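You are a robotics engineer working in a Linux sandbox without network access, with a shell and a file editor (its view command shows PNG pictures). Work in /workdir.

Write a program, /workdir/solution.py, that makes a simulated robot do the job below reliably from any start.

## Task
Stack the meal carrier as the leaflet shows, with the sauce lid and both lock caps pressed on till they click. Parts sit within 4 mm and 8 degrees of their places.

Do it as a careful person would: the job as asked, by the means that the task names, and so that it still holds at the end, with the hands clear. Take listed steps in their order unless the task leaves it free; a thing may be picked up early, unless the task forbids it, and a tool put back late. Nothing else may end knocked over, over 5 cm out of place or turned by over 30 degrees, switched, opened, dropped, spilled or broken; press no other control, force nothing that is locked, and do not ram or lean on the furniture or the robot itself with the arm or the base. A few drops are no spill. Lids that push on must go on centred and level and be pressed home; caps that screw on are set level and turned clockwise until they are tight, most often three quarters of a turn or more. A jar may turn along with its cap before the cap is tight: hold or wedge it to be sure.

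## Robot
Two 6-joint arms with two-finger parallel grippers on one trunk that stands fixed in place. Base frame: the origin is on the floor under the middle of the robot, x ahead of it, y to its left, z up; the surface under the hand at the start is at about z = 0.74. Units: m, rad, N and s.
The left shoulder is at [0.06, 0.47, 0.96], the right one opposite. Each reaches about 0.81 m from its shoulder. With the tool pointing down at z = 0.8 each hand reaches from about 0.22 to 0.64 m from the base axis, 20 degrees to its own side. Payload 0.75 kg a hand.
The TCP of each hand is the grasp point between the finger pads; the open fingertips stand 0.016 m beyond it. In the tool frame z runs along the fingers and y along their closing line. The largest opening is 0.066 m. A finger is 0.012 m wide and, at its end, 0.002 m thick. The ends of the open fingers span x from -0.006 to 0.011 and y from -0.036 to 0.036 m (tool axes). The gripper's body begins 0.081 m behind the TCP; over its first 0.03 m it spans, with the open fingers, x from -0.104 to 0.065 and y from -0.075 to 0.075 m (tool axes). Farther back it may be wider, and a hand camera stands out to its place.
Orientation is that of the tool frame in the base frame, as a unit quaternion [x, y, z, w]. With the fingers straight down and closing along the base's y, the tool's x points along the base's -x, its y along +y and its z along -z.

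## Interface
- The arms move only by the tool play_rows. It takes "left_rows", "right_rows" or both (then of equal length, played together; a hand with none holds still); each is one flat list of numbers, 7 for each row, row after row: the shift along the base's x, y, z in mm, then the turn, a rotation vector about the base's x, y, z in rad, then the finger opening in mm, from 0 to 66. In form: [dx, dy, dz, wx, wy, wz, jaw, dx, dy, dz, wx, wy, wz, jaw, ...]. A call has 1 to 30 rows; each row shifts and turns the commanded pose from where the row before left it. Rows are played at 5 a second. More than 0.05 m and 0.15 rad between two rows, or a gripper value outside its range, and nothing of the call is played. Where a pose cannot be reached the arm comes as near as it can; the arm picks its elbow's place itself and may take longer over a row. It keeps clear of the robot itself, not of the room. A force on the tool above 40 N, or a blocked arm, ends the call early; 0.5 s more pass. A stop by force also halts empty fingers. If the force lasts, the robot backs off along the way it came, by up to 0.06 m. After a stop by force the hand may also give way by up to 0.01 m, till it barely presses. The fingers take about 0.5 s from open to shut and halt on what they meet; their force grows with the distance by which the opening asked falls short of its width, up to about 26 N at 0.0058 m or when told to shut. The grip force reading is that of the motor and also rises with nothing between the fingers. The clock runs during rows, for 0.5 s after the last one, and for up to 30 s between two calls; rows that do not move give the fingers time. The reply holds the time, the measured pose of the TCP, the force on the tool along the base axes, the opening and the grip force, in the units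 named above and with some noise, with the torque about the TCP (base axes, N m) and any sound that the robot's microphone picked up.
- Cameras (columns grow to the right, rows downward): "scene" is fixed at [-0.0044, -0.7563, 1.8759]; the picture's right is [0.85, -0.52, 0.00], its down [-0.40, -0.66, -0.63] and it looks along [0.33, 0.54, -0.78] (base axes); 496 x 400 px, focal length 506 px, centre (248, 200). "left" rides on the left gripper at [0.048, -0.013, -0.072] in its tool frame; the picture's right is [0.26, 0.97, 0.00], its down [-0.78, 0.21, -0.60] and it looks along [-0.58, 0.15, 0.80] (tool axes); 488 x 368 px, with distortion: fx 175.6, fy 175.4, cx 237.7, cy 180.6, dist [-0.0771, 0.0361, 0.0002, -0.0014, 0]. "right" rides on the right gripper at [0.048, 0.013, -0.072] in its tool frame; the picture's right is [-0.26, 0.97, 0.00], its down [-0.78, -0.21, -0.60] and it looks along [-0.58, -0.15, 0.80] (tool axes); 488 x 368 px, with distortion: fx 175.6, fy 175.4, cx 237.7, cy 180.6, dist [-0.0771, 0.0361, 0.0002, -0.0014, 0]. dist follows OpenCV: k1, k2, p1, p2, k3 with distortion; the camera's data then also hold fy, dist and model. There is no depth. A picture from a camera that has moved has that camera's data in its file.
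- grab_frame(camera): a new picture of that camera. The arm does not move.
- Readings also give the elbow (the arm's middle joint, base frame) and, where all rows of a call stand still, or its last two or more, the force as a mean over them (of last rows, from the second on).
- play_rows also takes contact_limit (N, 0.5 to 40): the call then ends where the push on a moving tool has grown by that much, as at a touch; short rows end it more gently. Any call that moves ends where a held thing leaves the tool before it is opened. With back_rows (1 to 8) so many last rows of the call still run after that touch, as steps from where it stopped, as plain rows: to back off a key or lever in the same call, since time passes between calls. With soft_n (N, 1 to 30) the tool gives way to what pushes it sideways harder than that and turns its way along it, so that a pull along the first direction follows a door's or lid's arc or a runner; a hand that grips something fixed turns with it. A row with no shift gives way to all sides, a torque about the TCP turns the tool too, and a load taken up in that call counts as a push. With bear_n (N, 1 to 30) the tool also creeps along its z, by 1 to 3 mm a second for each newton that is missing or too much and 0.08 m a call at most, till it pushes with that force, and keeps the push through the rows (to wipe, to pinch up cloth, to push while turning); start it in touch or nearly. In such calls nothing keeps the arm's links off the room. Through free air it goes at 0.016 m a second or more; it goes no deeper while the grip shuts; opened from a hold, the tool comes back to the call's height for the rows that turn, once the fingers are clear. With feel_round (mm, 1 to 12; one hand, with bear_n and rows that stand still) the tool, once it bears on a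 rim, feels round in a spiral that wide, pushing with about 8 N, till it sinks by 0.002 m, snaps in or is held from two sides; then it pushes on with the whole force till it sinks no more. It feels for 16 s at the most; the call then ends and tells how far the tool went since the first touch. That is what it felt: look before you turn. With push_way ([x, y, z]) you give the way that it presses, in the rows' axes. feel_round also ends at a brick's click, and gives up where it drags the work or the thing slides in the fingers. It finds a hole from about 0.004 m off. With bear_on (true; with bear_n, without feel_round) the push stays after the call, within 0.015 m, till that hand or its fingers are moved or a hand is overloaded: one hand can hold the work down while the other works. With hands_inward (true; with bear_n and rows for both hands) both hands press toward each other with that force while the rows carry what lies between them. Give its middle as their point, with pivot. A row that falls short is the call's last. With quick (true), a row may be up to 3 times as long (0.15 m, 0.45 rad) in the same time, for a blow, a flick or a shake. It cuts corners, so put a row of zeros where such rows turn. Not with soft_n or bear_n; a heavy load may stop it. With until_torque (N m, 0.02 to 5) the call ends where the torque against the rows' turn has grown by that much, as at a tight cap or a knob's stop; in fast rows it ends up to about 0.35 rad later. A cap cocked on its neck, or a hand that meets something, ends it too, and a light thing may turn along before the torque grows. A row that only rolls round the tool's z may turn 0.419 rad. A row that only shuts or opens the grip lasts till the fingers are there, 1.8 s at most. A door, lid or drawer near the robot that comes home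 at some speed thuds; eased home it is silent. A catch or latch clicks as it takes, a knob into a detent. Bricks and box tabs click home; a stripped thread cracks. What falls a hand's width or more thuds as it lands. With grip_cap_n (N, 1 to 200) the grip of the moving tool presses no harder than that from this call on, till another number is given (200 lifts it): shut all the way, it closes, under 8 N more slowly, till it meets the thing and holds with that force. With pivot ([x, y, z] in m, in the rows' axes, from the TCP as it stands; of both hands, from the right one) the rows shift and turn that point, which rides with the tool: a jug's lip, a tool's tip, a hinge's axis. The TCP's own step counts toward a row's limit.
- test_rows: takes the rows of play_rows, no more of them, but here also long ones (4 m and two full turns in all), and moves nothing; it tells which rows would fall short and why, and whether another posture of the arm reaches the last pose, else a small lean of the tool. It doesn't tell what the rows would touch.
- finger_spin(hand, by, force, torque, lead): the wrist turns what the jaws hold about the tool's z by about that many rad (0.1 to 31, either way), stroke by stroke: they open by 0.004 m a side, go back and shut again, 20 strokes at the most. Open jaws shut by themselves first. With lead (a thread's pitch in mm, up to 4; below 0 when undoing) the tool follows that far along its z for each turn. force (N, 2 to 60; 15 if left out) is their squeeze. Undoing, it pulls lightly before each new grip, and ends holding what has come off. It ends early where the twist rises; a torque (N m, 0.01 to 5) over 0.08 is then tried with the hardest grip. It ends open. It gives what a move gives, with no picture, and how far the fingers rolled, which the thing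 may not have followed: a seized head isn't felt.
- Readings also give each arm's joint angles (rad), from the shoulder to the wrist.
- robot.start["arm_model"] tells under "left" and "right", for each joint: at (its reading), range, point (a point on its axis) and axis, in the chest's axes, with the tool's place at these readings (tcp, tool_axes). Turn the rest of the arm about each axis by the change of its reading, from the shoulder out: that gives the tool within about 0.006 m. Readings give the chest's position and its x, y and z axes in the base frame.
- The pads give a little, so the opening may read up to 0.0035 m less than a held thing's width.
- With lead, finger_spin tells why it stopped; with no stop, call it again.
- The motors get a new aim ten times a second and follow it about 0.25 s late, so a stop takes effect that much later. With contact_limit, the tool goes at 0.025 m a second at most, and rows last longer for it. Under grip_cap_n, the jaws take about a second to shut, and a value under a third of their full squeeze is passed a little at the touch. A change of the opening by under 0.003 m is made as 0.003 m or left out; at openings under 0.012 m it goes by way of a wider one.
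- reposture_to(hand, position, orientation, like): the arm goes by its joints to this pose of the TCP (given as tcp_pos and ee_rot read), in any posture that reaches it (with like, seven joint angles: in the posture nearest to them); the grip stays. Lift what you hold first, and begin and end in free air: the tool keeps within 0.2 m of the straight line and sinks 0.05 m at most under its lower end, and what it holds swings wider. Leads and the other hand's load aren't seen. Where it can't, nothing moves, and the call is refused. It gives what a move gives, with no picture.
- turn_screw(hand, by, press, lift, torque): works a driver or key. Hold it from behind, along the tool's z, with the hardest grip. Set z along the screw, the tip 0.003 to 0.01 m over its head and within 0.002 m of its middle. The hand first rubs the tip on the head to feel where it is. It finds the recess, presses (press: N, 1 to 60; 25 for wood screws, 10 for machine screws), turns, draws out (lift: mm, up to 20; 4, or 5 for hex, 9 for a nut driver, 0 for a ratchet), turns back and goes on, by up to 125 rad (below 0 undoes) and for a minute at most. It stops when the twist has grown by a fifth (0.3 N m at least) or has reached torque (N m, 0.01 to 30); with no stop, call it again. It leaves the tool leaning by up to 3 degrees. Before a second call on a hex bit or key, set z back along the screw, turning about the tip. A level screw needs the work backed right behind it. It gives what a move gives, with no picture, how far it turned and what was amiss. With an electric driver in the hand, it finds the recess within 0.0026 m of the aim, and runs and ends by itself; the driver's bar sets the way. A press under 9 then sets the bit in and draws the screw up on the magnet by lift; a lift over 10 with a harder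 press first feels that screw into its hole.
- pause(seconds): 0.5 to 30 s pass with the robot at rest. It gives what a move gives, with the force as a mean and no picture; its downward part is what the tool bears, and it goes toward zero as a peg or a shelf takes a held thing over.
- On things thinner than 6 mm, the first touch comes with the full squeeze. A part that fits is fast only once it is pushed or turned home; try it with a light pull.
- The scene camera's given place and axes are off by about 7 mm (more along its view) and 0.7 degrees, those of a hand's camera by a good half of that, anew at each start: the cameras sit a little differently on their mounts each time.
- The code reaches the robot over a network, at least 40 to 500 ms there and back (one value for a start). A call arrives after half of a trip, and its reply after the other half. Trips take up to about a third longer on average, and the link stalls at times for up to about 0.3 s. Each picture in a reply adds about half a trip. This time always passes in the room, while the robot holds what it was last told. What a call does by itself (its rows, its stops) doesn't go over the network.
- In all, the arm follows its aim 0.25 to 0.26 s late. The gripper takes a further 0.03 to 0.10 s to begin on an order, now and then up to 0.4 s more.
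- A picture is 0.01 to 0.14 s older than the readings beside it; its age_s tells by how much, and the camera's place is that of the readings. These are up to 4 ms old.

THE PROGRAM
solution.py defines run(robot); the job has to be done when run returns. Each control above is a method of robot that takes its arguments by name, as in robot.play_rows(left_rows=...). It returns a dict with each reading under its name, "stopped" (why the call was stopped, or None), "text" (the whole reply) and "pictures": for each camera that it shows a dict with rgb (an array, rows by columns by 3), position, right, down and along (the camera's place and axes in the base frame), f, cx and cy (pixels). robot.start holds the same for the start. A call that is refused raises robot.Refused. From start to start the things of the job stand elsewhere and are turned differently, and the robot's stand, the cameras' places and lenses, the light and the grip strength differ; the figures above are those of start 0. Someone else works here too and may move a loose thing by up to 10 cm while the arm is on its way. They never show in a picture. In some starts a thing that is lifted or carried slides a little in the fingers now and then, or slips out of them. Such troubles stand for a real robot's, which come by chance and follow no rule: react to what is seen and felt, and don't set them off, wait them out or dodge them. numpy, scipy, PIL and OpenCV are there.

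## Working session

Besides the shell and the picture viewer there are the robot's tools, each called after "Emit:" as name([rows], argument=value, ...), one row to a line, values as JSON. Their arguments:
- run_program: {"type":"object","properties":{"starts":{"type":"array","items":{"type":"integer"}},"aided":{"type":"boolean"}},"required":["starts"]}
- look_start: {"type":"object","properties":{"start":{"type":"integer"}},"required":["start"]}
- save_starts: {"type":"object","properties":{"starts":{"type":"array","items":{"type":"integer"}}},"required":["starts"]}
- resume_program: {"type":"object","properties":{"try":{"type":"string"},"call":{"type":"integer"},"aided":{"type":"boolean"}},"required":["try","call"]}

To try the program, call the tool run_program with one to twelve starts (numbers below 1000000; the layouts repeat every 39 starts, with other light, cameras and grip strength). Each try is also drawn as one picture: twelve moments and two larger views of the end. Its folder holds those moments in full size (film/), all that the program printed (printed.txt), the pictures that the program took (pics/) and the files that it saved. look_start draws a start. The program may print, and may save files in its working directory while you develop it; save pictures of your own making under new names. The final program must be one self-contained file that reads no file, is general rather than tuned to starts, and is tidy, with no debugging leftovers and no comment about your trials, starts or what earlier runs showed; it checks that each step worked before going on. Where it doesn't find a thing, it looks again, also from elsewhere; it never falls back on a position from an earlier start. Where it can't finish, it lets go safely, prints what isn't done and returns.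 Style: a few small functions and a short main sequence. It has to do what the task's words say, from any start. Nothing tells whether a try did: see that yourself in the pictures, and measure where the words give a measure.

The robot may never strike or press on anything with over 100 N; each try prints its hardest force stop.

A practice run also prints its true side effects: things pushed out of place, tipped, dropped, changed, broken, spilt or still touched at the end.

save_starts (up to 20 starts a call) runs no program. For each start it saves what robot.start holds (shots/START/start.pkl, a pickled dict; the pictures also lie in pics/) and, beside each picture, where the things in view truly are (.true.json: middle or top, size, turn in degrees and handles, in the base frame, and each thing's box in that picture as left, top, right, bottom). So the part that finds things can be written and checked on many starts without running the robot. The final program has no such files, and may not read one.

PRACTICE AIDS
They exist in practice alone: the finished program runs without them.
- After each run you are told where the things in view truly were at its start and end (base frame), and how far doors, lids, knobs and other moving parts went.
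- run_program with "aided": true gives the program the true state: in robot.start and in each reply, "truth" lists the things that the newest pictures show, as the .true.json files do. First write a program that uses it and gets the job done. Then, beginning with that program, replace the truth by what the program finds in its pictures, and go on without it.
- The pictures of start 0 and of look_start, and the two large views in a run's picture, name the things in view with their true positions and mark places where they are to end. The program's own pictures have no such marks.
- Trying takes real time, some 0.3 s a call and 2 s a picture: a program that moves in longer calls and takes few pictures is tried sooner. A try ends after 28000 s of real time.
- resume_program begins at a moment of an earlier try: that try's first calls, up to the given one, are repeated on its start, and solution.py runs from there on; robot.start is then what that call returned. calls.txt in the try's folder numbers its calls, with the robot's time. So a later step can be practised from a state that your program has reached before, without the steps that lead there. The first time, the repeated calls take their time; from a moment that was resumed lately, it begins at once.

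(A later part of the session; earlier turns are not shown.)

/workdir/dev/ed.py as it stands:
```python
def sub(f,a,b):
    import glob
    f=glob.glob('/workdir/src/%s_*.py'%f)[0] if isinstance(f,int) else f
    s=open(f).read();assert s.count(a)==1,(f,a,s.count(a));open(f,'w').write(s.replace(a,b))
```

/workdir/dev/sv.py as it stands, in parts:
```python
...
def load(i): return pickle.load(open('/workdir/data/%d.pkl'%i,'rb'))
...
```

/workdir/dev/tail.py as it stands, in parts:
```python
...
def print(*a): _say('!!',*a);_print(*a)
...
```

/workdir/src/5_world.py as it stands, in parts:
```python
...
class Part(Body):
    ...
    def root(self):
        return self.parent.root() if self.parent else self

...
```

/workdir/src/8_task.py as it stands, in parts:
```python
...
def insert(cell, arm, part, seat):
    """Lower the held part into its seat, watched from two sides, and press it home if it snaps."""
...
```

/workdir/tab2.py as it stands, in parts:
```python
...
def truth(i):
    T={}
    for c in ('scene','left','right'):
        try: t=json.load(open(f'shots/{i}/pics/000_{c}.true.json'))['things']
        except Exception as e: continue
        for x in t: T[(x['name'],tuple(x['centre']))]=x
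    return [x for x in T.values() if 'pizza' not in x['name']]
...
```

```bash
cd /workdir; cat src/6_planner* src/7_job*
```

```text
# ---------------------------------------------------------------- finding room for the arms

SLEEVE = Tube(32, 0, 0, 300, step=16).skin
BACK = shift(z=-0.07)       # from a grip, back along the fingers
LIFT = shift(z=0.04)


def arm_skin(arm, q, hand):
    """Points on the hand (given in the tool's frame) and on the forearm, for the joint readings q."""
    frames = arm.links(q)
    return np.concatenate([carry(frames[-1], hand), carry(frames[2], SLEEVE)], axis=-2)


def loaded_hand(arm):
    """Points on the gripper and on what it holds, in the tool's frame."""
    hand = hand_shape(round(arm.width / MM if arm.held else arm.jaw)).skin
    return np.vstack([hand, carry(arm.held.local, arm.held.shape.skin[::2])]) if arm.held else hand


class Room:
    """What an arm has to keep clear of: some points, the table, the trunk and the unseen far corner."""

    def __init__(self, clouds):
        self.tree = cKDTree(np.vstack(clouds), balanced_tree=False, compact_nodes=False)

    def gaps(self, points):
        x, y, z = np.moveaxis(points, -1, 0)
        return np.min([self.tree.query(points, distance_upper_bound=0.035)[0].clip(None, 0.035), z - TABLE,
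                       np.maximum(x - 0.12, np.maximum(z - 1, abs(y) - 0.25)), np.maximum(0.72 - x, y + 0.58)], axis=0)

    def crowding(self, arm, q, opening):
        """The cost of how near things come at these postures; fingertips may come nearer than the rest."""
        hand = hand_shape(opening).skin
        hand = hand[hand[:, 2] < 0.008]
        leeway = np.r_[np.interp(hand[:, 2], [-0.06, 0], [1, 1.7]), np.ones(len(SLEEVE))]
        gap = (self.gaps(arm_skin(arm, q, hand)) * leeway).min()
        return 8 * max(0, 1 - gap / 0.022) ** 2 if gap > 0.0065 else np.inf

    def passable(self, arm, hand, ends, gaps, margin):
        """Whether the way between two postures keeps the margin, or at least gains room away from its ends."""
        travel = size(np.diff(arm_skin(arm, np.linspace(*ends, 5), hand[::40]), axis=0)).sum(0).max()
        shares = spread(0, 1, 0.012 / (travel + 1e-9))
        need = np.minimum(gaps[0] + 0.1 * travel * shares, gaps[1] + 0.1 * travel * (1 - shares)).clip(None, margin)
        q = ends[0] + shares[:, None] * (ends[1] - ends[0])
        if arm.held:
            tilts = tilt_of(arm.links(q)[-1] @ arm.held.local)
            if tilts.max() > max(tilts[[0, -1]]) + 20 * DEG:
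                return False
        return all((self.gaps(arm_skin(arm, q[i::4], hand)).min(1) > need[i::4] - 0.003).all()
                   for i in range(min(4, len(q))))

    def route(self, arm, goal, margin):
        """Postures that lead to the goal, by a lazily checked road map. None if there are none."""
        hand, ends = loaded_hand(arm), np.array([arm.q, goal])
        gaps = self.gaps(arm_skin(arm, ends, hand)).min(1)
        if self.passable(arm, hand, ends, gaps, margin):
            return [goal]
        nodes = waypoints(arm, ends)
        room = self.gaps(arm_skin(arm, nodes, hand[::3])).min(1)
        nodes, gaps = np.vstack([ends, nodes[room > margin]]), np.r_[gaps, room[room > margin]]
        lengths, checked = size((nodes[:, None] - nodes) * [1, 1.2, 0.8, 0.4, 0.4, 0.3]) + 0.05, set()
        for _ in range(200):
            before, path = dijkstra(lengths, indices=0, return_predecessors=True)[1], [1]
            if before[1] < 0:
                return None
            while path[0]:
                path.insert(0, before[path[0]])
            for edge in zip(path, path[1:]):
                if edge not in checked and not self.passable(arm, hand, nodes[[*edge]], gaps[[*edge]], margin):
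                    lengths[edge] = np.inf
                    break
                checked.add(edge)
            else:
                return list(nodes[path[1:]])
        return None


def waypoints(arm, ends, count=90):
    """Postures above, and a little beside, the direct way between two postures."""
    T = arm.links(ends[0] + DICE.uniform(-0.5, 1.5, (600, 1)).clip(0, 1) * (ends[1] - ends[0]))[-1]
    inward = unit((arm.shoulder - T[:, :3, 3]) * [1, 1, 0]) * DICE.uniform(0, 0.15, (600, 1))
    aside = (inward + DICE.normal(0, 0.04, (600, 3))) * DICE.uniform(-0.3, 1, (600, 1)).clip(0)
    T[:, :3, 3] += aside + DICE.uniform(0, 0.27, (600, 1)) * [0, 0, 1]
    q = arm.joints(T)
    return q[np.isfinite(arm.strain(q)) & (T[:, 2, 3] < 1.12)][:count]


def cheapest(costs, extra):
    """The index with the least cost plus extra cost, where the extra is dear to work out and never negative."""
    best, least = None, np.inf
    for index in zip(*np.unravel_index(np.argsort(costs, axis=None), costs.shape)):
        if not costs[index] < least:
            break
        total = costs[index] + extra(*index)
        if total < least:
            best, least = index, total
    return best


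def effort(arm, T):
    """The cost of runs of tool poses (along the last axis but two) for the arm, from its joints and its tilt."""
    q = arm.joints(T)
    unbroken = (abs(np.diff(q, axis=-2)) < 1.2).all((-1, -2))
    return np.where(unbroken, arm.strain(q).max(-1), np.inf) + (tilt_of(-T[..., 0, :, :]) / (42 * DEG)) ** 2


Plan = namedtuple("Plan", "arm grip reach course")


def choose(arms, world, part, courses, prices=0):
    """The best arm and grip to take the part with, and the best of the courses (runs of its poses) to give it."""
    grips, leans = part.hold.grips, part.hold.leans
    takes = part.pose() @ grips[:, None] @ leans
    takes = np.stack([takes, takes @ BACK @ shift(z=0.035), takes @ BACK, LIFT @ takes], axis=2)
    cocked = abs((part.pose() @ grips)[:, None, 2, 1]) / (4 * DEG)
    taking = np.array([effort(arm, takes) + size(turn_of(leans)) / (2 * DEG) + cocked for arm in arms])
    costs = taking.min(-1)[:, None] + np.zeros((len(courses), 1)) + prices

    def puts(course, grip):
        T = courses[course] @ grips[grip]
        return np.concatenate([T, T[..., -1:, :, :] @ np.array([BACK @ shift(z=0.035), BACK])], axis=-3)

    for a, grip in zip(*np.nonzero(np.isfinite(taking.min(-1)))):
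        costs[a, :, grip] += effort(arms[a], puts(slice(None), grip)) if cocked[grip] < 5 else np.inf
    rooms = [Room([other.skin() for other in world.others(without)]) for without in (None, part)]
    known = {}

    def crowding(a, stage, T):
        key = a, stage, (T[[0, -1]].round(3) + 0.0).tobytes()
        if key not in known:
            known[key] = rooms[stage].crowding(arms[a], arms[a].joints(T), part.hold.opening)
        return known[key]

    def extra(a, course, grip):
        first = crowding(a, 0, takes[grip, taking[a, grip].argmin(), :3])
        return first if first == np.inf else first + crowding(a, 1, puts(course, grip))

    best = cheapest(costs, extra)
    if best is None:
        return None
    a, course, grip = best
    return Plan(arms[a], grips[grip], grips[grip] @ leans[taking[a, grip].argmin()], course)


def vantage(arm, room, points, screens, ranges, shun):
    """A posture in which the arm's camera sees the points, if it can from another side than the places to shun."""
    spot = (points.min(0) + points.max(0)) / 2
    bearing, dip, distance, roll = (grid.ravel() for grid in np.meshgrid(
        np.arange(0, 360, 20) * DEG, np.array([25, 38, 51, 64, 77]) * DEG, ranges, np.array([0, 140, 180, 220]) * DEG))
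    sights = shift(*spot) @ about(2, bearing) @ about(1, 90 * DEG + dip) @ shift(z=-distance)
    q = arm.joints(sights @ about(2, roll) @ about(1, 9 * DEG) @ shift(*-arm.camera.local[:3, 3]))
    costs = arm.strain(q) + ((dip - 46 * DEG) / (25 * DEG)) ** 2 + (distance - ranges[0]) / 0.06 + np.sin(roll) ** 2
    for place in shun:
        costs += 4 * (sights[:, :3, 2] @ unit(spot - place)).clip(0) ** 2

    def extra(i):
        if room.gaps(arm_skin(arm, q[i], hand_shape(66).skin)).min() < 0.026:
            return np.inf
        hidden = [solid.hides(carry(inv(T), points), carry(inv(T), sights[i, None, :3, 3])[0])
                  for shape, T in screens for solid in shape.solids]
        return 5 * np.any(hidden, axis=0).mean() if hidden else 0

    best = cheapest(costs, extra)
    return None if best is None else q[best]


# ---------------------------------------------------------------- looking, taking and setting down

# Right-hand poses that together show the whole table: x, y, z, bearing, tilt, roll. The first is the place of rest.
SURVEY = [(0.30, -0.44, 1.05, 10, 0, 0), (0.50, -0.50, 1.05, -10, 22, 10), (0.42, -0.36, 1.06, 15, 0, -85),
          (0.50, -0.22, 1.05, 5, 20, -10), (0.37, -0.16, 1.05, 25, 48, 0), (0.40, -0.12, 1.04, 80, 18, 0),
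          (0.29, -0.14, 1.04, -10, 5, 0), (0.42, -0.38, 1.07, -15, -8, 10)]
WORKPLACE = np.array([0.318, 0.0])     # where both hands reach over the frame's rods
WORK_AREA = rim(0.135, TABLE, 0.01) + [*WORKPLACE, 0]


def survey_posture(arm, x, y, z, bearing, tilt, roll):
    return arm.joints(shift(x, y * arm.sign, z) @ about(2, bearing * arm.sign * DEG)
                      @ about(1, np.pi - tilt * DEG) @ about(2, roll * arm.sign * DEG))


class Cell:
    """The two arms and what they know of the table."""

    def __init__(self, robot):
        self.robot, self.world = robot, World()
        self.arms = [Arm(robot, self.world.belief, side) for side in ("left", "right")]
        self.bounds = None      # corners of an area that is sure to be table

    def other(self, arm):
        return self.arms[arm is self.arms[0]]

    def room(self, arm, *clouds):
        other = self.other(arm)
        return Room([part.skin() for part in self.world.others(arm.held)]
                    + [arm_skin(other, other.q, loaded_hand(other)), *clouds])

    def move(self, arm, q):
        room = self.room(arm)
        path = np.isfinite(q).all() and (room.route(arm, q, 0.022) or room.route(arm, q, 0.008))
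        if not path or not arm.follow(path):
            raise Trouble("there is no free way")

    def park(self, arm):
        q = survey_posture(arm, *SURVEY[0])
        if size(q - arm.q) > 0.15:
            self.move(arm, q)

    def grab(self, arm):
        other = self.other(arm)
        picture = self.robot.grab_frame(camera=arm.side)["pictures"][arm.side]
        return View(arm, picture, [(hand_shape(round(other.width / MM)), other.pose())])

    def look(self, arm, part):
        """Take a picture and learn from it. Tells how well the part fits it; None if it is out of sight."""
        view = self.grab(arm)
        near = [other for other in self.world.others() if size(other.pose()[:2, 3] - part.pose()[:2, 3]) < 0.2]
        match = self.world.update(view, near, suspect=None if part is self.other(arm).held else part).get(part)
        return match and match.quality

    def sweep(self, arm):
        """Pictures from all of the arm's survey poses."""
        views = []
        for place in SURVEY:
            arm.follow([survey_posture(arm, *place)])
            views.append(self.grab(arm))
        arm.follow([survey_posture(arm, *SURVEY[0])])
        return views

    def survey(self):
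        """Calibrate the arms and find all parts."""
        for arm in self.arms:
            T = shift(x=-0.02, z=max(0, 1.04 - arm.pose()[2, 3])) @ arm.pose()
            wrist = T[:3, 3] - HAND * T[:3, 2] - arm.shoulder
            arm.line(shift(*wrist * min(0, 0.59 / size(wrist) - 1)) @ T, 0.03)
            arm.follow([survey_posture(arm, *SURVEY[0])])
        views = [view for arm in self.arms for view in self.sweep(arm)]
        start = self.world.belief.cov.copy()
        self.world.calibrate(views)
        chart = Chart(views)
        for part in self.world.parts:
            if not part.parent:
                self.spot(part, chart, 0.2)
        self.world.replay(views, start)
        for part in self.world.parts:
            if not part.known and part.hold:
                self.find(part)
        outlines = np.vstack([part.skin() for part in self.world.others() if part.name != "leaflet"])[:, :2]
        self.bounds = outlines.min(0), outlines.max(0)

    def spot(self, part, chart, least):
        """Search the chart for the part. Tells whether it is there."""
        rating, T = self.world.search(part, chart)
        if rating > least:
            if part.shape.turns == 2 and T[:3, 0] @ part.pose()[:3, 0] < 0:
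                T = T @ about(2, np.pi)
            part.reset(T, part.doubt(*(0.1, 2, 3, 0.3) if tilt_of(T) < 0.01 else (5, 5, 3, 3)))
            for other in self.world.parts:
                other.known |= other.rides_on(part)
        return rating > least

    def view_of(self, points, ranges, shun=(), part=None):
        """A picture of some points, in a list, taken by the nearest free hand that can get a sight of them."""
        for arm in sorted(self.arms, key=lambda arm: size(arm.shoulder - points[0])):
            if not arm.held:
                self.park(self.other(arm))
                arm.jaw = 66
                q = vantage(arm, self.room(arm), points, self.world.screens(part), ranges, shun)
                if q is not None:
                    self.move(arm, q)
                    view = self.grab(arm)
                    self.world.update(view, self.world.others(part))
                    return [view]
        return []

    def close_views(self, part):
        """Pictures of the part's last place from two sides, about at right angles."""
        points = part.skin()[::20]
        ranges = [0.13 + np.ptp(points, axis=0).max() * 0.9, 0.24, 0.33]
        views = self.view_of(points, ranges, (), part)
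        for eye in [view.pose[:3, 3] for view in views]:
            views += self.view_of(points, ranges, [eye, np.r_[2 * points.mean(0)[:2] - eye[:2], eye[2]]], part)
        return views

    def far_views(self, part):
        """Pictures of the whole table, from other places each time."""
        places = np.array(corners((0.33, 0.56), (0.42, 0.14, -0.14, -0.42), [TABLE])) + DICE.normal(0, 0.02, (8, 3))
        return [view for place in sorted(places, key=lambda place: place[1])
                for view in self.view_of(place[None], [0.3, 0.36], [place + DICE.normal(size=3)], part)]

    def find(self, part):
        """Look for a part again: round its last place, then all over the table."""
        if part.parent and part.parent.name == "board":
            part = part.parent
        last, views = part.pose()[:2, 3], self.close_views(part) if part.known else []
        if not views or not self.spot(part, Chart(views, last - 0.16, last + 0.16), 0.3):
            views = self.far_views(part)
            if not views or not self.spot(part, Chart(views), 0.2):
                raise Trouble(f"the {part.name} is nowhere to be seen")
            last, views = part.pose()[:2, 3], self.close_views(part)
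            if views:
                self.spot(part, Chart(views, last - 0.05, last + 0.05), 0.25)
        for view in views:
            self.world.update(view, [part])

    def approach(self, arm, part, reach):
        """Bring the open fingers round the part in stages, looking at each."""
        self.move(arm, arm.joints(part.pose() @ reach @ BACK))
        part.loosen(part.doubt(0.3, 2, 3, 0.3))
        for back, onward in ((0.07, 0.032), (0.032, 0.002), (0.002, None)):
            quality = self.look(arm, part)
            off = size((inv(arm.pose()) @ part.pose() @ reach)[:3, 3] - [0, 0, back])
            if quality is not None and quality < SEEN or off > 0.007 + 0.2 * back:
                arm.line(arm.pose() @ BACK @ shift(z=back), 0.025)
                raise Trouble("it is not where it was")
            if onward:
                arm.line(part.pose() @ reach @ shift(z=-onward), contact_limit=20)
        arm.home_in(part.pose() @ reach, 0.0011)

    def pick(self, part, plan):
        arm, hold = plan.arm, part.hold
        self.park(self.other(arm))
        arm.jaw = hold.opening
        self.approach(arm, part, plan.reach)
        arm.grip(0)
        if not max(0.0007, hold.width - 0.005) < arm.width < hold.width + 0.003:
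            self.withdraw(arm, hold.opening)
            raise Trouble("the fingers missed it")
        slip = inv(hold.pads) @ inv(arm.pose()) @ part.pose() @ plan.grip @ hold.pads
        slip = pose(slip[:3, 3] * [1, 0, 1], turn_of(slip) * [0, 1, 0])
        part.reset(arm.pose() @ hold.pads @ slip @ inv(plan.grip @ hold.pads),
                   SLIDE * [1.5, 0.5, 3 if part.shape.turns else 1, 0.6, 1, 0.6], arm, plan.grip @ hold.pads)
        arm.held = part

    def raise_clear(self, arm):
        """Raise the held part clear of what stands close round it."""
        skin = arm.held.skin()
        round_it = np.vstack([other.skin() for other in self.world.others(arm.held)])
        round_it = round_it[cKDTree(skin[:, :2]).query(round_it[:, :2], distance_upper_bound=0.01)[0] < 0.01]
        height = round_it[:, 2].max(initial=0) + 0.007 - skin[:, 2].min()
        arm.line(shift(z=max(height, LIFT[2, 3])) @ arm.pose(), 0.01)

    def lift(self, arm):
        self.raise_clear(arm)
        if (self.look(arm, arm.held) or 0) < SEEN:
            raise Trouble("it is not held as it should be")

    def withdraw(self, arm, opening):
        arm.grip(opening)
        arm.line(arm.pose() @ BACK, 0.025)

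    def release(self, arm, T, sigma, base=None):
        """Let go of what the arm holds; it is taken to come to rest at T."""
        part, arm.held = arm.held, None
        part.reset(T, sigma, base)
        self.withdraw(arm, part.hold.opening)

    def set_down(self, arm, reserved=WORK_AREA):
        """Leave the held part at a free place on the table, clear of the reserved points."""
        part, room = arm.held, self.room(arm)
        spots, prices = free_spots(self, part, reserved, arm)
        tools = spots @ inv(part.local)
        tools = np.stack([LIFT @ tools, tools, tools @ BACK], axis=1)
        best = cheapest(prices + effort(arm, tools), lambda i: room.crowding(arm, arm.joints(tools[i]), part.hold.opening))
        if best is None:
            raise Trouble("there is no place to set it down")
        self.move(arm, arm.joints(tools[best][0]))
        self.look(arm, part)
        arm.line(spots[best] @ inv(part.local), 0.01, contact_limit=20)
        arm.press(spots[best] @ inv(part.local), 1)
        self.release(arm, spots[best], part.doubt(0.1, 4, 4, 0.2))
        if (self.look(arm, part) or 0) < SEEN:
            self.find(part)

    def put_aside(self, part, reserved=WORK_AREA):
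        """Take a part to a free place on the table where it is easy to pick up."""
        spots, prices = map(np.concatenate, zip(*(free_spots(self, part, reserved, arm) for arm in self.arms)))
        plan = choose(self.arms, self.world, part, np.stack([LIFT @ spots, spots], axis=1), prices[:, None])
        if not plan:
            raise Trouble("it cannot be reached")
        self.pick(part, plan)
        self.lift(plan.arm)
        self.set_down(plan.arm, reserved)

    def free_hands(self):
        """Set down whatever is held, and open a hand that has lost its load."""
        for arm in self.arms:
            if arm.held:
                self.raise_clear(arm)
                self.set_down(arm)
            elif arm.jaw == 0:
                self.withdraw(arm, 30)

    def retire(self):
        """End with both hands empty and clear, as far as that can be done."""
        for step in [self.free_hands] * 2 + [functools.partial(self.park, arm) for arm in self.arms * 2]:
            with contextlib.suppress(Trouble):
                step()


# Tilts at which to leave a fallen lock cap, and their prices: so that it stands up, lies handier, or falls on its side.
TIPPED_CAP = [(16, 0), (90, 15), (112, 25)]


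def free_spots(cell, part, reserved, arm):
    """The best poses in which an arm can leave a part on the table, and their prices."""
    taken = cKDTree(np.vstack([other.skin() for other in cell.world.others(part)] + [reserved])[:, :2])
    low, high = np.maximum(cell.bounds[0] + 0.04, [0.25, -0.46]), np.minimum(cell.bounds[1] - 0.04, [0.62, 0.55])
    places = np.array(corners(spread(low[0], high[0], 0.02), spread(low[1], high[1], 0.02), [TABLE]))
    places = places[(size(places[:, :2] - WORKPLACE) > 0.135) & (size((places - arm.shoulder)[:, :2]) < 0.6)]
    yaws = np.arange(0, 180, 30 if part.shape.turns else 180) * DEG
    spots = (shift(*places.T)[:, None] @ about(2, yaws)).reshape(-1, 4, 4)
    outline = part.shape.skin[::len(part.shape.skin) // 80 + 1]
    gaps = taken.query(carry(spots, outline)[..., :2], distance_upper_bound=0.07)[0].min(1).clip(None, 0.07)
    reach = size(spots[:, :2, 3] - arm.shoulder[:2])
    prices = 10 * (1 - gaps / 0.07) ** 2 + ((reach - 0.42) / 0.15) ** 2 + 3 * size(spots[:, :2, 3] - part.pose()[:2, 3])
    best = [i for i in np.argsort(prices)[:40] if gaps[i] > 0.01][::1 if part.shape.turns else 4]
    ways = about(2, np.arange(0, 360, 180 if part.shape.turns else 20) * DEG)
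    extras = np.zeros(len(ways))
    if part.name == "lock cap" and tilt_of(part.pose()) > 1:
        homeward = np.array([-(ways[:, :3, 0] @ unit(arm.shoulder - spots[i, :3, 3])) for i in best]).reshape(-1, len(ways))
        extras = np.concatenate([price + 3 * homeward * (tilt == 90) for tilt, price in TIPPED_CAP], axis=1)
        ways = np.concatenate([ways @ about(1, tilt * DEG) for tilt, _ in TIPPED_CAP])
        ways = shift(z=-carry(ways, part.shape.skin)[..., 2].min(1)) @ ways
    return (spots[best, None] @ ways).reshape(-1, 4, 4), (prices[best, None] + extras).ravel()
```

```bash
cd /workdir; cat src/8_task*; cat dev/tail.py; cat dev/plan.py; cat dev/lg.sh dev/rp.sh
```

```text
# ---------------------------------------------------------------- the frame

ROD, ROD_TOP = 0.071, 0.938


def off_workplace(T):
    """How far frame poses lie from the workplace, as a share of what is allowed."""
    return size(T[..., :2, 3] - WORKPLACE) / 0.03


def drags(frame):
    """Courses on which the frame trails behind one of its rods to the workplace, and which rod leads (0 or 1)."""
    courses, rods = [], []
    for rod in (0, 1):
        start = frame.pose() @ about(2, rod * np.pi)
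        grip = (start @ shift(x=ROD))[:3, 3]
        ways = np.array(corners(spread(0.22, 0.44, 0.011), spread(-0.12, 0.12, 0.011), [grip[2]])) - grip
        ways = ways[:, None] * np.linspace(0, 1, 7)[:, None]
        heading = np.arctan2(ways[:, -1:, 1], ways[:, -1:, 0])
        skew = 2 * np.arctan(np.tan((yaw_of(start) - heading) / 2) * np.exp(-size(ways) / 0.16))
        T = shift(*np.moveaxis(grip + ways, -1, 0)) @ about(2, heading + skew) @ shift(x=-ROD) @ about(2, rod * np.pi)
        courses.append(T[(off_workplace(T[:, -1]) < 0.55) & (abs(skew[:, 0]) < 125 * DEG)])
        rods += [rod] * len(courses[-1])
    return np.concatenate(courses), np.array(rods)


def blockers(world, frame, course):
    """The parts in the way of the frame on a course, and the ground that it needs."""
    foot = frame.shape.skin[frame.shape.skin[:, 2] < 0.001][::5]
    ground = carry(course, foot).reshape(-1, 3)
    tree = cKDTree(ground[:, :2])
    return [part for part in world.others(frame)
            if part.hold and tree.query(part.skin()[::5, :2], distance_upper_bound=0.02)[0].min() < 0.02], ground


def bring_frame(cell, frame):
    """One step toward having the frame at the workplace: clear a part out of its way, or drag it there."""
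    courses, rods = drags(frame)
    prices = np.array([3 * len(blockers(cell.world, frame, course)[0]) for course in courses]) + 3 * off_workplace(courses[:, -1])
    on_rod = frame.hold.grips[:, 0, 3] < 0
    plan = choose(cell.arms, cell.world, frame, courses, np.where(rods[:, None] == on_rod, prices[:, None], np.inf))
    if not plan:
        raise Trouble("its rods cannot be reached")
    arm, course = plan.arm, courses[plan.course]
    parts, ground = blockers(cell.world, frame, course)
    if parts:
        return attempt(cell, Cell.put_aside, parts[0], np.vstack([ground, WORK_AREA]))
    cell.pick(frame, plan)
    for T in course:
        arm.line(shift(z=0.016) @ T @ plan.grip, 0.012, touching=True, rest=0)
    arm.line(course[-1] @ plan.grip, 0.008, touching=True)
    cell.release(arm, course[-1], frame.doubt(0.1, 10, 10, 0.2))
    cell.find(frame)


# ---------------------------------------------------------------- stacking

Seat = namedtuple("Seat", "base local entry snaps")


def seat(base, height, entry, x=0, yaw=0, snaps=False):
    """A part's place on another, and from how far above it is lowered in; in mm and degrees."""
    return Seat(base, shift(x * MM, 0, height * MM) @ about(2, yaw * DEG), entry * MM, snaps)


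def hover(seat):
    """How far above its seat a part is clear of the rods."""
    return max(seat.entry + 0.015, ROD_TOP + 0.007 - (seat.base.pose() @ seat.local)[2, 3])


def astray(part, T, tilt):
    """Whether the part is away from the pose T."""
    error = inv(T) @ part.pose()
    yaw = np.sin(yaw_of(error)) * bool(part.shape.turns)
    return size(error[:2, 3]) > 0.004 or abs(error[2, 3]) > 0.0035 or tilt_of(error) > tilt * DEG or abs(yaw) > 0.1


def inspect(cell, part, base, arms, touched=False):
    """Look at a held part and at what it goes on; both may have shifted, the more so if they have touched."""
    part.loosen(SLIDE * (1.2 if touched else 0.5), inv(part.local) @ part.hold.pads)
    for other in cell.world.others():
        if base.rides_on(other):
            other.loosen(other.doubt(0, 0.3, 0.3, 0) * (2 if touched else 1) * (0.5 if other.parent else 1))
    return max(cell.look(arm, part) or 0 for arm in arms)


def post_watcher(cell, arm, part, tool, seat):
    """Bring the other hand's camera to where it sees the part go in, out of the working arm's way."""
    watcher, hand = cell.other(arm), loaded_hand(arm)
    poses = np.array([tool(height) for height in spread(0, hover(seat), 0.04)] + [tool(0) @ BACK])
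    postures = arm.joints(poses)
    swept = arm_skin(arm, postures[np.isfinite(postures).all(1)], hand).reshape(-1, 3)
    points = carry(tool(seat.entry - 0.01) @ part.local, part.shape.edges[::4, :3])
    screens = [(hand_shape(round(arm.width / MM)), tool(seat.entry))]
    screens += [(other.shape, other.pose()) for other in cell.world.others(part) if other.pose()[2, 3] > 0.743]
    watcher.jaw = 66
    q = vantage(watcher, cell.room(watcher, swept), points, screens, [0.17, 0.2, 0.23, 0.27],
                [(tool(seat.entry) @ arm.camera.local)[:3, 3]])
    if q is not None:
        cell.move(watcher, q)
    return watcher


def line_up(cell, arm, part, tool, seat):
    """Hold the part over its seat, post the other hand to watch, and make sure that the stack is still there."""
    cell.move(arm, arm.joints(tool(hover(seat))))
    pile = [other for other in cell.world.others() if other.root() is seat.base.root()]
    for other in pile:
        other.quality = 0
    if inspect(cell, part, seat.base, [arm]) < SEEN:
        raise Trouble("it is not held as it should be")
    watcher = post_watcher(cell, arm, part, tool, seat)
    cell.look(watcher, part)
    if max(other.quality for other in pile) < SEEN:
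        raise Trouble("the frame is not where it was", seat.base.root())
    arm.line(tool(hover(seat)))
    return watcher


def insert(cell, arm, part, seat):
    """Lower the held part into its seat, watched from two sides, and press it home if it snaps."""
    def goal(height):
        return shift(z=height) @ seat.base.pose() @ seat.local

    def tool(height):
        return goal(height) @ dither @ inv(part.local)

    dither = np.eye(4)
    watcher = line_up(cell, arm, part, tool, seat)
    depth = seat.entry - 0.026 if seat.entry > 0.04 else 0
    for miss in range(5):
        dither = twist(DICE.uniform(-1, 1, 6) * part.doubt(0, 1.5, 1.2, 0) * (miss > 1))
        arm.line(tool(seat.entry), contact_limit=22)
        inspect(cell, part, seat.base, [arm, watcher])
        arm.home_in(tool(seat.entry), 0.0006)
        arm.heard = ""
        arm.line(tool(depth + 0.002), 0.005, touching=True, contact_limit=22)
        arm.press(tool(depth), 2)
        inspect(cell, part, seat.base, [arm, watcher], touched=True)
        if "snap" not in arm.heard and astray(part, goal(depth), 10):
            continue
        dither = np.eye(4)
        if depth:
            arm.line(tool(0.003), 0.01, touching=True, contact_limit=22)
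            arm.press(tool(0), 2)
        for force in (7, 10, 13, 16):
            if seat.snaps and "snap" not in arm.heard:
                arm.press(tool(0), force)
        if not seat.snaps or "snap" in arm.heard:
            arm.press(tool(0), 0)
            cell.release(arm, goal(0), part.doubt(0.2, 0.6, 0.8, 0.3), seat.base)
            return watcher
    raise Trouble("it does not go in")


def stack(cell, part, seat):
    """Take a part to its seat, by way of a handier place if need be, and check that it sits there."""
    turns = about(2, np.arange(0, 360, 180 if part.shape.turns else 15) * DEG)
    seats = seat.base.pose() @ seat.local @ turns
    courses = shift(z=np.array([hover(seat), seat.entry, 0])) @ seats[:, None]
    for moves_left in range(3, -1, -1):
        if tilt_of(part.pose()) > 5 * DEG:
            cell.find(part)
        plan = tilt_of(part.pose()) < 5 * DEG and choose(cell.arms, cell.world, part, courses)
        if plan:
            break
        if not moves_left:
            raise Trouble("no grip suits its place")
        cell.put_aside(part)
    cell.pick(part, plan)
    cell.lift(plan.arm)
    seat = seat._replace(local=seat.local @ turns[plan.course])
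    watcher = insert(cell, plan.arm, part, seat)
    seen = max(cell.look(arm, part) or 0 for arm in (plan.arm, watcher))
    if not seat.snaps and (seen < 0.25 or astray(part, seat.base.pose() @ seat.local, 4)):
        raise Trouble("it does not sit right")


def attempt(cell, action, part, *arguments):
    """Try an action on a part a few times; after each mishap free the hands and find the part again."""
    lost = None
    for _ in range(5):
        try:
            if lost:
                cell.free_hands()
                cell.find(lost)
            return action(cell, part, *arguments)
        except Trouble as trouble:
            print(f"{part.name}: {trouble}")
            lost = trouble.lost or part
    raise Trouble(f"gave up on the {part.name}")


def all_round(height):
    return shift(z=height * MM) @ about(2, np.arange(0, 180, 15) * DEG)


def list_parts(world):
    """Enter the parts, those that are easiest to find first. Gives the frame and the leaflet's steps."""
    leaning = (0, *(sign * tilt for tilt in (15, 25, 33, 39, 43, 47) for sign in (-1, 1)))
    world.add("leaflet", leaflet_shape(), 0)
    pots = []
    for colour in ("blue", "yellow", "red"):
        bearings = np.array([20, 32] if colour == "blue" else [5, 18, 32])
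        walls = about(2, np.r_[bearings, -bearings, 180 + bearings, 180 - bearings] * DEG) @ shift(0, 0.0563, 0.0395)
        pots.append(world.add(colour + " pot", pot_shape(colour), 60, hold(walls, (-25, -12, 0, 12, 25), 3, 26)))
    blue, yellow, red = pots
    lids = [world.add("lid", lid_shape(), 60, hold(all_round(11), leaning, 18, 44)) for _ in pots]
    rods = np.concatenate([shift(x) @ all_round(125) for x in (ROD, -ROD)])
    frame = world.add("frame", frame_shape(), 62, hold(rods, (45, 60), 4, 44, depth=34))
    board = world.add("board", board_shape(), 0)
    divider = world.add("divider", divider_shape(), 5, hold(shift(np.array([-0.015, 0, 0.015]), 0, 0.0255), leaning[:7],
                                                             3, 26, leans=(0, -7, 7, -14, 14, -21, 21)))
    divider.reset(shift(0, 0.05, 0.009), divider.doubt(0.5, 0.5, 1, 0.2), board)
    handle = world.add("handle", handle_shape(), 15, hold(shift(z=[0.0352]), leaning, 17, 44, depth=9))
    tub = world.add("sauce tub", puck_shape(20, 28, "yellow").circle(18, 28), 22, hold(all_round(19), leaning, 39, 62))
    sauce_lid = world.add("sauce lid", puck_shape(23.4, 9.4, "green"), 25, hold(all_round(7.5), leaning, 46, 66))
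    caps = [world.add("lock cap", cap_shape(), 15, hold(all_round(13.5), leaning + (-55, 55, -65, 65, -78, 78, -90, 90, -110, 110, -145, 145), 19, 44)) for _ in range(2)]
    return frame, [
        (blue, seat(frame, 5, 163)), (divider, seat(blue, 3, 57, yaw=90)), (lids[0], seat(blue, 41, 20)),
        (yellow, seat(frame, 62, 106)), (tub, seat(yellow, 3, 13)), (sauce_lid, seat(tub, 22.4, 10, snaps=True)),
        (lids[1], seat(yellow, 41, 20)), (red, seat(frame, 119, 49)), (lids[2], seat(red, 41, 20)),
        (handle, seat(frame, 176, 29)),
        (caps[0], seat(frame, 185, 18, x=71, snaps=True)), (caps[1], seat(frame, 185, 18, x=-71, snaps=True))]


def run(robot):
    cell = Cell(robot)
    frame, steps = list_parts(cell.world)
    try:
        cell.survey()
        for _ in range(8):
            if off_workplace(frame.pose()) > 1:
                attempt(cell, bring_frame, frame)
        while steps:
            attempt(cell, stack, *steps[0])
            steps.pop(0)
    except Trouble as trouble:
        print(f"Stopped: {trouble}. Not stacked: {', '.join(part.name for part, _ in steps)}.")
    cell.retire()


# ---- development logging (not part of the final file)
import pickle, time, traceback
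_NAMES={'blue pot':'blue carrier pot','yellow pot':'yellow carrier pot','red pot':'red carrier pot','lid':'carrier lid','frame':'carrier frame','handle':'carrier handle','leaflet':'meal carrier leaflet','board':'drying board','divider':'pot divider'}
_LOG=[];_TXT=[];_S={'n':0,'clock':0,'truth':[],'cell':None}
def _say(*a): _TXT.append('%4d %6.1f '%(_S['n'],_S['clock'])+' '.join(str(x) for x in a))
def _f(v,k=1000,n=1): return '['+' '.join('%.*f'%(n,x*k) for x in np.ravel(v))+']'
class _Spy:
    def __init__(s,r): s.r=r;s.start=r.start;s.Refused=r.Refused
    def __getattr__(s,name):
        def call(**k):
            _S['n']+=1;d=getattr(s.r,name)(**k);_S['clock']=d.get('clock',_S['clock'])
            e={a:b for a,b in d.items() if a!='pictures'}
            if d.get('pictures'):
                e['pictures']={c:{a:b for a,b in p.items() if a!='rgb'} for c,p in d['pictures'].items()};_S['truth']=d.get('truth') or []
            _LOG.append(('call',_S['n'],name,k,e))
            if d.get('stopped') or d.get('heard') or 'out of reach' in d.get('text',''): _say('   *',name,'stopped:',d.get('stopped'),'heard:',d.get('heard'),'OOR' if 'out of reach' in d.get('text','') else '')
            return d
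        return call
def _snap(cell):
    B=cell.world.belief.bodies;ix=lambda b:B.index(b) if b is not None else None
    out=[]
    for b in B:
        d={k:(v.copy() if isinstance(v,np.ndarray) else v) for k,v in b.__dict__.items() if isinstance(v,(np.ndarray,float,int,bool,str))}
        for k in('parent','held'):
            if hasattr(b,k): d[k]=('ref',ix(getattr(b,k)))
        out.append(d)
    return cell.world.belief.cov.copy(),out
def _err(p):
    c=[t for t in _S['truth'] if t['name']==_NAMES.get(p.name,p.name)]
    if not c: return None
    X=p.pose();m=carry(X,(p.shape.skin.min(0)+p.shape.skin.max(0))[None]/2)[0]
    t=min(c,key=lambda t:size(m-t['centre']))
    return m-t['centre'],((yaw_of(X)/DEG-t['yaw']+90)%180-90 if p.shape.turns else 0),t
def _tell(p):
    e=_err(p)
    if e is None: return '%s z%.0f t%.0f'%(p.name,p.pose()[2,3]*1000,tilt_of(p.pose())/DEG)
    return '%s err%s y%.1f t%.0f/%d true%s foot%.0f'%(p.name,_f(e[0]),e[1],tilt_of(p.pose())/DEG,e[2]['tilt'],_f(e[2]['centre'][:2],n=0),e[2]['foot_top_z'][0]*1000)
def _wrap(owner,name,before=None,after=None):
    f=owner[name] if isinstance(owner,dict) else getattr(owner,name)
    def g(*a,**k):
        if before: before(*a,**k)
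        r=f(*a,**k)
        if after: after(r,*a,**k)
        return r
    owner.__setitem__(name,g) if isinstance(owner,dict) else setattr(owner,name,g)
_M={}
def _keep(r,w,view,parts,*a,**k): _M.clear();_M.update(r)
_wrap(World,'update',after=_keep)
def _look0(cell,arm,part,*a,**k): _LOG.append(('snap',_S['n']+1,arm.side,cell.world.belief.bodies.index(part),_snap(cell)));_S['was']=part.pose()
def _look1(r,cell,arm,part,*a,**k):
    m=_M.get(part);base=_S.get('base')
    _say('  look',arm.side[0],'q%.2f w%.0f'%(m.quality,m.weight) if m else 'unseen','moved',_f(part.pose()[:3,3]-_S['was'][:3,3]),_tell(part),
         *(['|','q%.2f'%_M[base].quality if _M.get(base) else 'unseen',_tell(base)] if base is not None and base is not part else []))
_wrap(Cell,'look',_look0,_look1)
_wrap(Cell,'survey',after=lambda r,c:_say('survey',' | '.join('%s %s'%(p.name,_f(p.pose()[:3,3],n=0)) for p in c.world.others())))
_wrap(World,'search',after=lambda r,w,p,*a,**k:_say('  search',p.name,'%.2f'%r[0],r[1] is not None and _f(r[1][:3,3],n=0)))
_wrap(Cell,'pick',lambda c,p,plan:_say('pick',p.name,plan.arm.side,'tilt %.0f'%(tilt_of(-p.pose()@plan.reach)/DEG)),lambda r,c,p,plan:_say('  width %.1f'%(plan.arm.width*1000)))
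_wrap(Cell,'find',lambda c,p,*a,**k:_say('find',p.name))
_wrap(Cell,'put_aside',lambda c,p,*a:(_S.update(base=None),_say('aside',p.name)))
_wrap(globals(),'stack',lambda c,p,s:(_S.update(base=s.base),_say('STACK',p.name)))
_wrap(Cell,'release',lambda c,arm,*a,**k:_say('  release'))
def _home(r,arm,T,*a,**k): _say('  home',_f(T[:3,3]-arm.pose()[:3,3]),_f(turn_of(T@inv(arm.pose())),1/DEG))
_wrap(Arm,'home_in',after=_home)
_wrap(Arm,'press',after=lambda r,arm,T,f,*a,**k:_say('  press',f,_f(T[:3,3]-arm.pose()[:3,3]),_f(turn_of(T@inv(arm.pose())),1/DEG)))
_wrap(Cell,'__init__',after=lambda r,c,*a:_S.update(cell=c))
_print=print
def print(*a): _say('!!',*a);_print(*a)
_run=run
def run(robot):
    t=time.process_time()
    try: _run(_Spy(robot))
    except Exception: print(traceback.format_exc()[-700:])
    _say('end cpu %.0f'%(time.process_time()-t))
    open('log.txt','w').write('\n'.join(_TXT)+'\n');pickle.dump(_LOG,open('log.pkl','wb'))
"""planner test: ideal arms, perfect sight"""
from lib import *
NAMES={'blue pot':'blue carrier pot','yellow pot':'yellow carrier pot','red pot':'red carrier pot','lid':'carrier lid','frame':'carrier frame','handle':'carrier handle','leaflet':'meal carrier leaflet','board':'drying board','divider':'pot divider'}
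import json
def layout(i): return json.load(open('/workdir/data/truth.json'))[str(i)]
class Robot:
    Refused=KeyError
    def __init__(s,i):
        s.start=pickle.load(open(f'/workdir/shots/{i}/start.pkl','rb'));s.d=dict(s.start);s.L={k:Linkage(Belief(),k) for k in('left','right')};s.P={};s.clock=0;s.pics=0
        for k,a in s.L.items(): a.read(s.d);s.P[k]=a.links(a.q-SAG)[-1]
    def play_rows(s,contact_limit=None,**kw):
        s.d=dict(s.d,stopped=None,text='',heard='snap');s.clock+=.9
        for k,a in s.L.items():
            if k+'_rows' in kw:
                T=s.P[k]
                for r in np.reshape(kw[k+'_rows'],(-1,7)):
                    assert size(r[:3])<50 and size(r[3:6])<.15,r
                    p=T[:3,3]+r[:3]/1000;T=pose(turn=r[3:6])@T;T[:3,3]=p;s.clock+=max(.2,size(r[:3])/25*bool(contact_limit))
                    q=a.joints(T);assert np.isfinite(q).all();a.q=a.q+0;a.q=np.clip(a.q,q+SAG-FRICTION,q+SAG+FRICTION)
                s.P[k]=T;s.d[k+'_joint angles']=np.insert(a.q,2,0);s.d[k+'_tcp_pos']=a.pose()[:3,3];s.d[k+'_grip_width']=r[6]/1000 or s.want
        return s.d
def test(i,verbose=0):
    T=layout(i);rb=Robot(i);out=[];t0=time.time()
    def survey(cell):
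        for arm in cell.arms: arm.follow([survey_posture(arm,*SURVEY[0])])
        left=list(T)
        for p in cell.world.parts:
            c=[t for t in left if t['name']==NAMES.get(p.name,p.name)]
            if p.name=='divider': p.known=True;continue
            if c:
                t=c[0];left.remove(t);X=true_pose(t)
                if t['tilt']>80: X=shift(*t['centre'])@about(2,t['yaw']*DEG)@LYING
                elif t['tilt']: X=shift(z=.006)@X
            elif p.name=='board': X=true_pose([t for t in T if 'div' in t['name']][0])@shift(0,-.05,-.009)
            elif p.name=='leaflet': X=shift(max(.76,max(t['centre'][0] for t in T if abs(t['centre'][1])<.25)+.17),.05,.74)@about(2,-np.pi/2)
            else: X=shift(.3,-.55-.06*len(out),.74);out.append('MISSING '+p.name)
            p.reset(X,np.zeros(6));p.known=True
        o=np.vstack([p.skin() for p in cell.world.others() if p.name!='leaflet'])[:,:2];cell.bounds=o.min(0),o.max(0)
    def look(cell,arm,part):
        rb.pics+=1
        for p in cell.world.parts: p.quality=1
        return 1
    def find(c,p):
        X=p.pose()
        if p.name=='lock cap' and tilt_of(X)<.5: p.reset(shift(X[0,3],X[1,3],.74),np.zeros(6))
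    pick0,aside0=ORIG
    def pick(cell,part,plan):
        rb.want=part.hold.width;X=part.pose()@plan.reach
        out.append('%s:%s%d%s'%(part.name.split()[-1][:3] if 'sauce' not in part.name else 's'+part.name[6],plan.arm.side[0],tilt_of(-X)/DEG+.5,'' if np.allclose(plan.grip,plan.reach) else '~%d'%(size(turn_of(inv(plan.grip)@plan.reach))/DEG+.5)));pick0(cell,part,plan)
    def aside(cell,part,*r): out.append('(');aside0(cell,part,*r);out.append(')')
    Cell.survey,Cell.look,Cell.find,Cell.pick,Cell.put_aside=survey,look,find,pick,aside
    import lib;lib.print=lambda *a:out.append('!!'+' '.join(map(str,a)))
    try: run(rb)
    except Exception as e:
        if verbose: raise
        out.append('CRASH '+repr(e))
    print(i,' '.join(out),'sim %d pics %d cpu %d'%(rb.clock,rb.pics,time.time()-t0),flush=True)
ORIG=Cell.pick,Cell.put_aside
if __name__=='__main__':
    for i in eval(sys.argv[1]): test(i,len(sys.argv)>2)
#!/bin/sh
# lg.sh run from to
awk -v a=$2 -v b=$3 '$1>=a && $1<=b' /workdir/runs/$1/log.txt | sed -e 's/ | unseen.*//' -e 's/moved \[[^]]*\] //' -e 's/  */ /g' -e 's/play_rows stopped: //' | cut -c1-${4:-170}
python dev/rp.py 0 024_start31 020_start0 > v/a.txt 2>&1 & python dev/rp.py 0 024_start11 020_start23 > v/b.txt 2>&1; wait; cat v/a.txt v/b.txt
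```

```bash
cd /workdir; python - <<'E'
import sys; sys.path.insert(0,'/workdir/dev')
from ed import sub
sub(5,"return self.parent.root() if self.parent else self","return self.parent.root() if isinstance(self.parent, Part) else self")
E
cat dev/lib.py | head -40; (timeout 550 python dev/plan.py "[35,1]" 1 > v/a.txt 2>&1 & timeout 550 python dev/plan.py "[17,6]" 1 > v/b.txt 2>&1; wait; tail -n 20 v/a.txt v/b.txt)
```

```text
import sys,glob,pickle,time,os
os.environ.setdefault('OMP_NUM_THREADS','1');os.environ.setdefault('OPENBLAS_NUM_THREADS','1')
import numpy as np,cv2
cv2.setNumThreads(1)
np.set_printoptions(precision=4,suppress=True,linewidth=200)
for _f in sorted(glob.glob('/workdir/src/[0-9]_*.py')): exec(compile(open(_f).read(),_f,'exec'))
def tile(ims,cols,dst):
    h=max(i.shape[0] for i in ims);w=max(i.shape[1] for i in ims);o=np.zeros((h*((len(ims)+cols-1)//cols),w*cols,3),'uint8')
    for n,i in enumerate(ims): o[h*(n//cols):h*(n//cols)+i.shape[0],w*(n%cols):w*(n%cols)+i.shape[1]]=i
    cv2.imwrite(dst,o)
def canvas(v,k=1,mask=True):
    im=np.ascontiguousarray(v.rgb[...,::-1])
    im=cv2.resize(im,None,fx=k,fy=k,interpolation=cv2.INTER_CUBIC)
    if mask:
        m=cv2.resize(v.free,None,fx=k,fy=k,interpolation=0).astype('uint8');c,_=cv2.findContours(m,cv2.RETR_LIST,cv2.CHAIN_APPROX_NONE);cv2.drawContours(im,c,-1,(255,0,255),1)
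    return im
def dots(im,px,k=1,col=(0,255,0)):
    for p in (px+.5)*k-.5:
        x,y=int(round(p[0])),int(round(p[1]))
        if 0<=x<im.shape[1]-1 and 0<=y<im.shape[0]-1: im[y:y+1+(k>2),x:x+1+(k>2)]=col
    return im
def true_pose(t):
    c=t['centre'];return shift(c[0],c[1],t['foot_top_z'][0])@about(2,t['yaw']*DEG)
SEATED=(.2,.6,.8,.3)
RIV=[]
def HOOK(p,v,m,r): RIV.append((p.name,type(p.parent).__name__,m.quality,r.quality*r.tint**.3,m.weight,size(r.step[3:]-m.step[3:])/MM,size(r.step[:2]-m.step[:2])/DEG))
def inspect_loosen(cell,part,base,touch):
    class C: world=cell.world;look=lambda *a:0
    inspect(C(),part,base,[0],touch)
==> v/a.txt <==
35 ( han:l0 ) fra:r45 pot:l12 div:r15 lid:r0 pot:l12 st:r0 ( sl:r15 ) sl:r0 lid:r25 pot:l0 lid:r15 han:l15 cap:r15 ( cap:r29 ) cap:r15 sim 639 pics 165 cpu 50
1 ( han:l0 ) ( sl:r0 ) fra:l60 pot:l25 div:r15 lid:r25 pot:l0 st:r0 sl:r0 lid:r25 pot:l0 lid:r15 han:l15 ( !!lock cap: it cannot be reached ( !!lock cap: it cannot be reached ( !!lock cap: it cannot be reached ( !!lock cap: it cannot be reached ( !!lock cap: it cannot be reached !!Stopped: gave up on the lock cap. Not stacked: lock cap, lock cap. sim 540 pics 135 cpu 28

==> v/b.txt <==
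17 ( han:l0 ) fra:r60 pot:l25 div:r15 lid:r25 pot:l0 ( st:r33 ) st:r0 ( sl:r25 ) sl:r0 lid:r25 pot:l0 lid:r15 han:l15 cap:r15 ( cap:r29 ) cap:r15 sim 668 pics 171 cpu 44
6 ( han:l0 ) fra:r45 pot:l12 div:r17~7 lid:r0 pot:l0 st:r0 sl:r0 lid:r43 pot:l0 lid:r15 han:l15 cap:r15 cap:r15 sim 581 pics 153 cpu 34
```

```bash
cd /workdir; cat dev/p2.py; python - <<'E'
import json
T=json.load(open('data/truth.json'))
for i in ('1','17','35'):
    print(i)
    for t in T[i]:
        if 'cap' in t['name'] or 'div' in t['name'] or 'board' in t['name']: print('  ',t['name'],t['centre'],t['yaw'],t['tilt'],t['foot_top_z'])
E
ls shots/1/pics
```

```text
from plan import *
import lib
ch=lib.choose;N=[]
def choose2(arms,world,part,courses,prices=0):
    r=ch(arms,world,part,courses,prices)
    if r is None and part.name==sys.argv[2]:
        grips,leans=part.hold.grips,part.hold.leans
        takes=part.pose()@grips[:,None]@leans
        takes=np.stack([takes,takes@BACK@shift(z=.035),takes@BACK,LIFT@takes],axis=2)
        puts=courses[:,None]@grips[:,None]
        puts=np.concatenate([puts,puts[:,:,-1:]@np.array([BACK@shift(z=.035),BACK])],axis=2)
        rooms=[Room([o.skin() for o in world.others(w)]) for w in (None,part)]
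        import builtins;P=builtins.print
        P(part.name,part.pose()[:3,3],len(courses))
        for a in arms:
            e=effort(a,takes).min(-1);p=effort(a,puts)
            ok=np.isfinite(e);P(a.side,'takes',ok.sum(),'puts',np.isfinite(p).sum(),'both',np.isfinite(p+e).sum())
            for g in np.where(ok)[0][::max(1,ok.sum()//14)]:
                P('   tilt %.0f'%(tilt_of(-takes[g,0,0])/DEG),'yaw %.0f'%(yaw_of(part.pose()@grips[g]@about(1,np.pi))/DEG),'e %.1f'%e[g],'crowd',rooms[0].crowding(a,a.joints(takes[g,0,:3]),part.hold.opening),'puts',np.isfinite(p[:,g]).sum())
        P([(o.name,o.pose()[:2,3].round(3).tolist()) for o in world.others()])
        N.append(1)
        if len(N)>=int(sys.argv[3]): raise SystemExit
    return r
lib.choose=choose2
test(int(sys.argv[1]),1)
1
   pot divider [0.627, -0.326, 0.766] -89.0 0 [0.749, 0.783]
   lock cap [0.678, -0.341, 0.749] -88.0 89 [0.736, 0.763]
   drying board [0.577, -0.327, 0.751] -89.0 0 [0.74, 0.763]
   lock cap [0.557, -0.272, 0.759] -56.0 0 [0.749, 0.77]
17
   pot divider [0.585, -0.36, 0.766] -90.0 0 [0.749, 0.783]
   lock cap [0.583, -0.505, 0.75] -12.0 0 [0.74, 0.761]
   lock cap [0.478, -0.455, 0.749] 1.0 89 [0.736, 0.763]
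   drying board [0.535, -0.36, 0.751] -90.0 0 [0.74, 0.763]
35
   pot divider [0.585, -0.36, 0.766] -90.0 0 [0.749, 0.783]
   lock cap [0.526, -0.51, 0.75] 58.0 0 [0.74, 0.761]
   lock cap [0.527, -0.452, 0.749] -179.0 89 [0.736, 0.763]
   drying board [0.535, -0.36, 0.751] -90.0 0 [0.74, 0.763]
000_left.json
000_left.png
000_left.true.json
000_right.json
000_right.png
000_right.true.json
000_scene.json
000_scene.png
000_scene.true.json
```

```bash
cd /workdir; timeout 550 python dev/p2.py 1 "lock cap" 1 2>&1 | tail -40
```

```text
lock cap [ 0.6776 -0.3305  0.749 ] 1080
left takes 0 puts 102153 both 0
right takes 52 puts 112200 both 15997
   tilt 38 yaw -83 e 2.6 crowd inf puts 403
   tilt 15 yaw -88 e 1.3 crowd inf puts 374
   tilt 19 yaw 94 e 1.2 crowd inf puts 372
   tilt 54 yaw -75 e 3.1 crowd inf puts 343
   tilt 38 yaw -81 e 1.5 crowd inf puts 377
   tilt 36 yaw -93 e 1.6 crowd inf puts 291
   tilt 51 yaw 104 e 2.8 crowd inf puts 307
   tilt 32 yaw 95 e 1.4 crowd inf puts 329
   tilt 64 yaw -66 e 3.8 crowd inf puts 315
   tilt 55 yaw -73 e 2.4 crowd inf puts 316
   tilt 72 yaw -57 e 4.5 crowd inf puts 278
   tilt 66 yaw -67 e 3.2 crowd inf puts 264
   tilt 72 yaw 123 e 5.8 crowd inf puts 319
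   tilt 66 yaw 113 e 3.5 crowd inf puts 323
   tilt 80 yaw -51 e 5.4 crowd inf puts 207
   tilt 76 yaw -69 e 6.1 crowd inf puts 216
   tilt 80 yaw 129 e 5.4 crowd inf puts 275
   tilt 76 yaw 77 e 4.5 crowd inf puts 190
[('leaflet', [0.818, 0.032]), ('blue pot', [0.322, 0.009]), ('yellow pot', [0.322, 0.009]), ('red pot', [0.322, 0.009]), ('lid', [0.322, 0.009]), ('lid', [0.322, 0.009]), ('lid', [0.322, 0.009]), ('frame', [0.322, 0.009]), ('board', [0.577, -0.327]), ('divider', [0.322, 0.009]), ('handle', [0.322, 0.009]), ('sauce tub', [0.322, 0.009]), ('sauce lid', [0.322, 0.009]), ('lock cap', [0.678, -0.331]), ('lock cap', [0.557, -0.272])]
```

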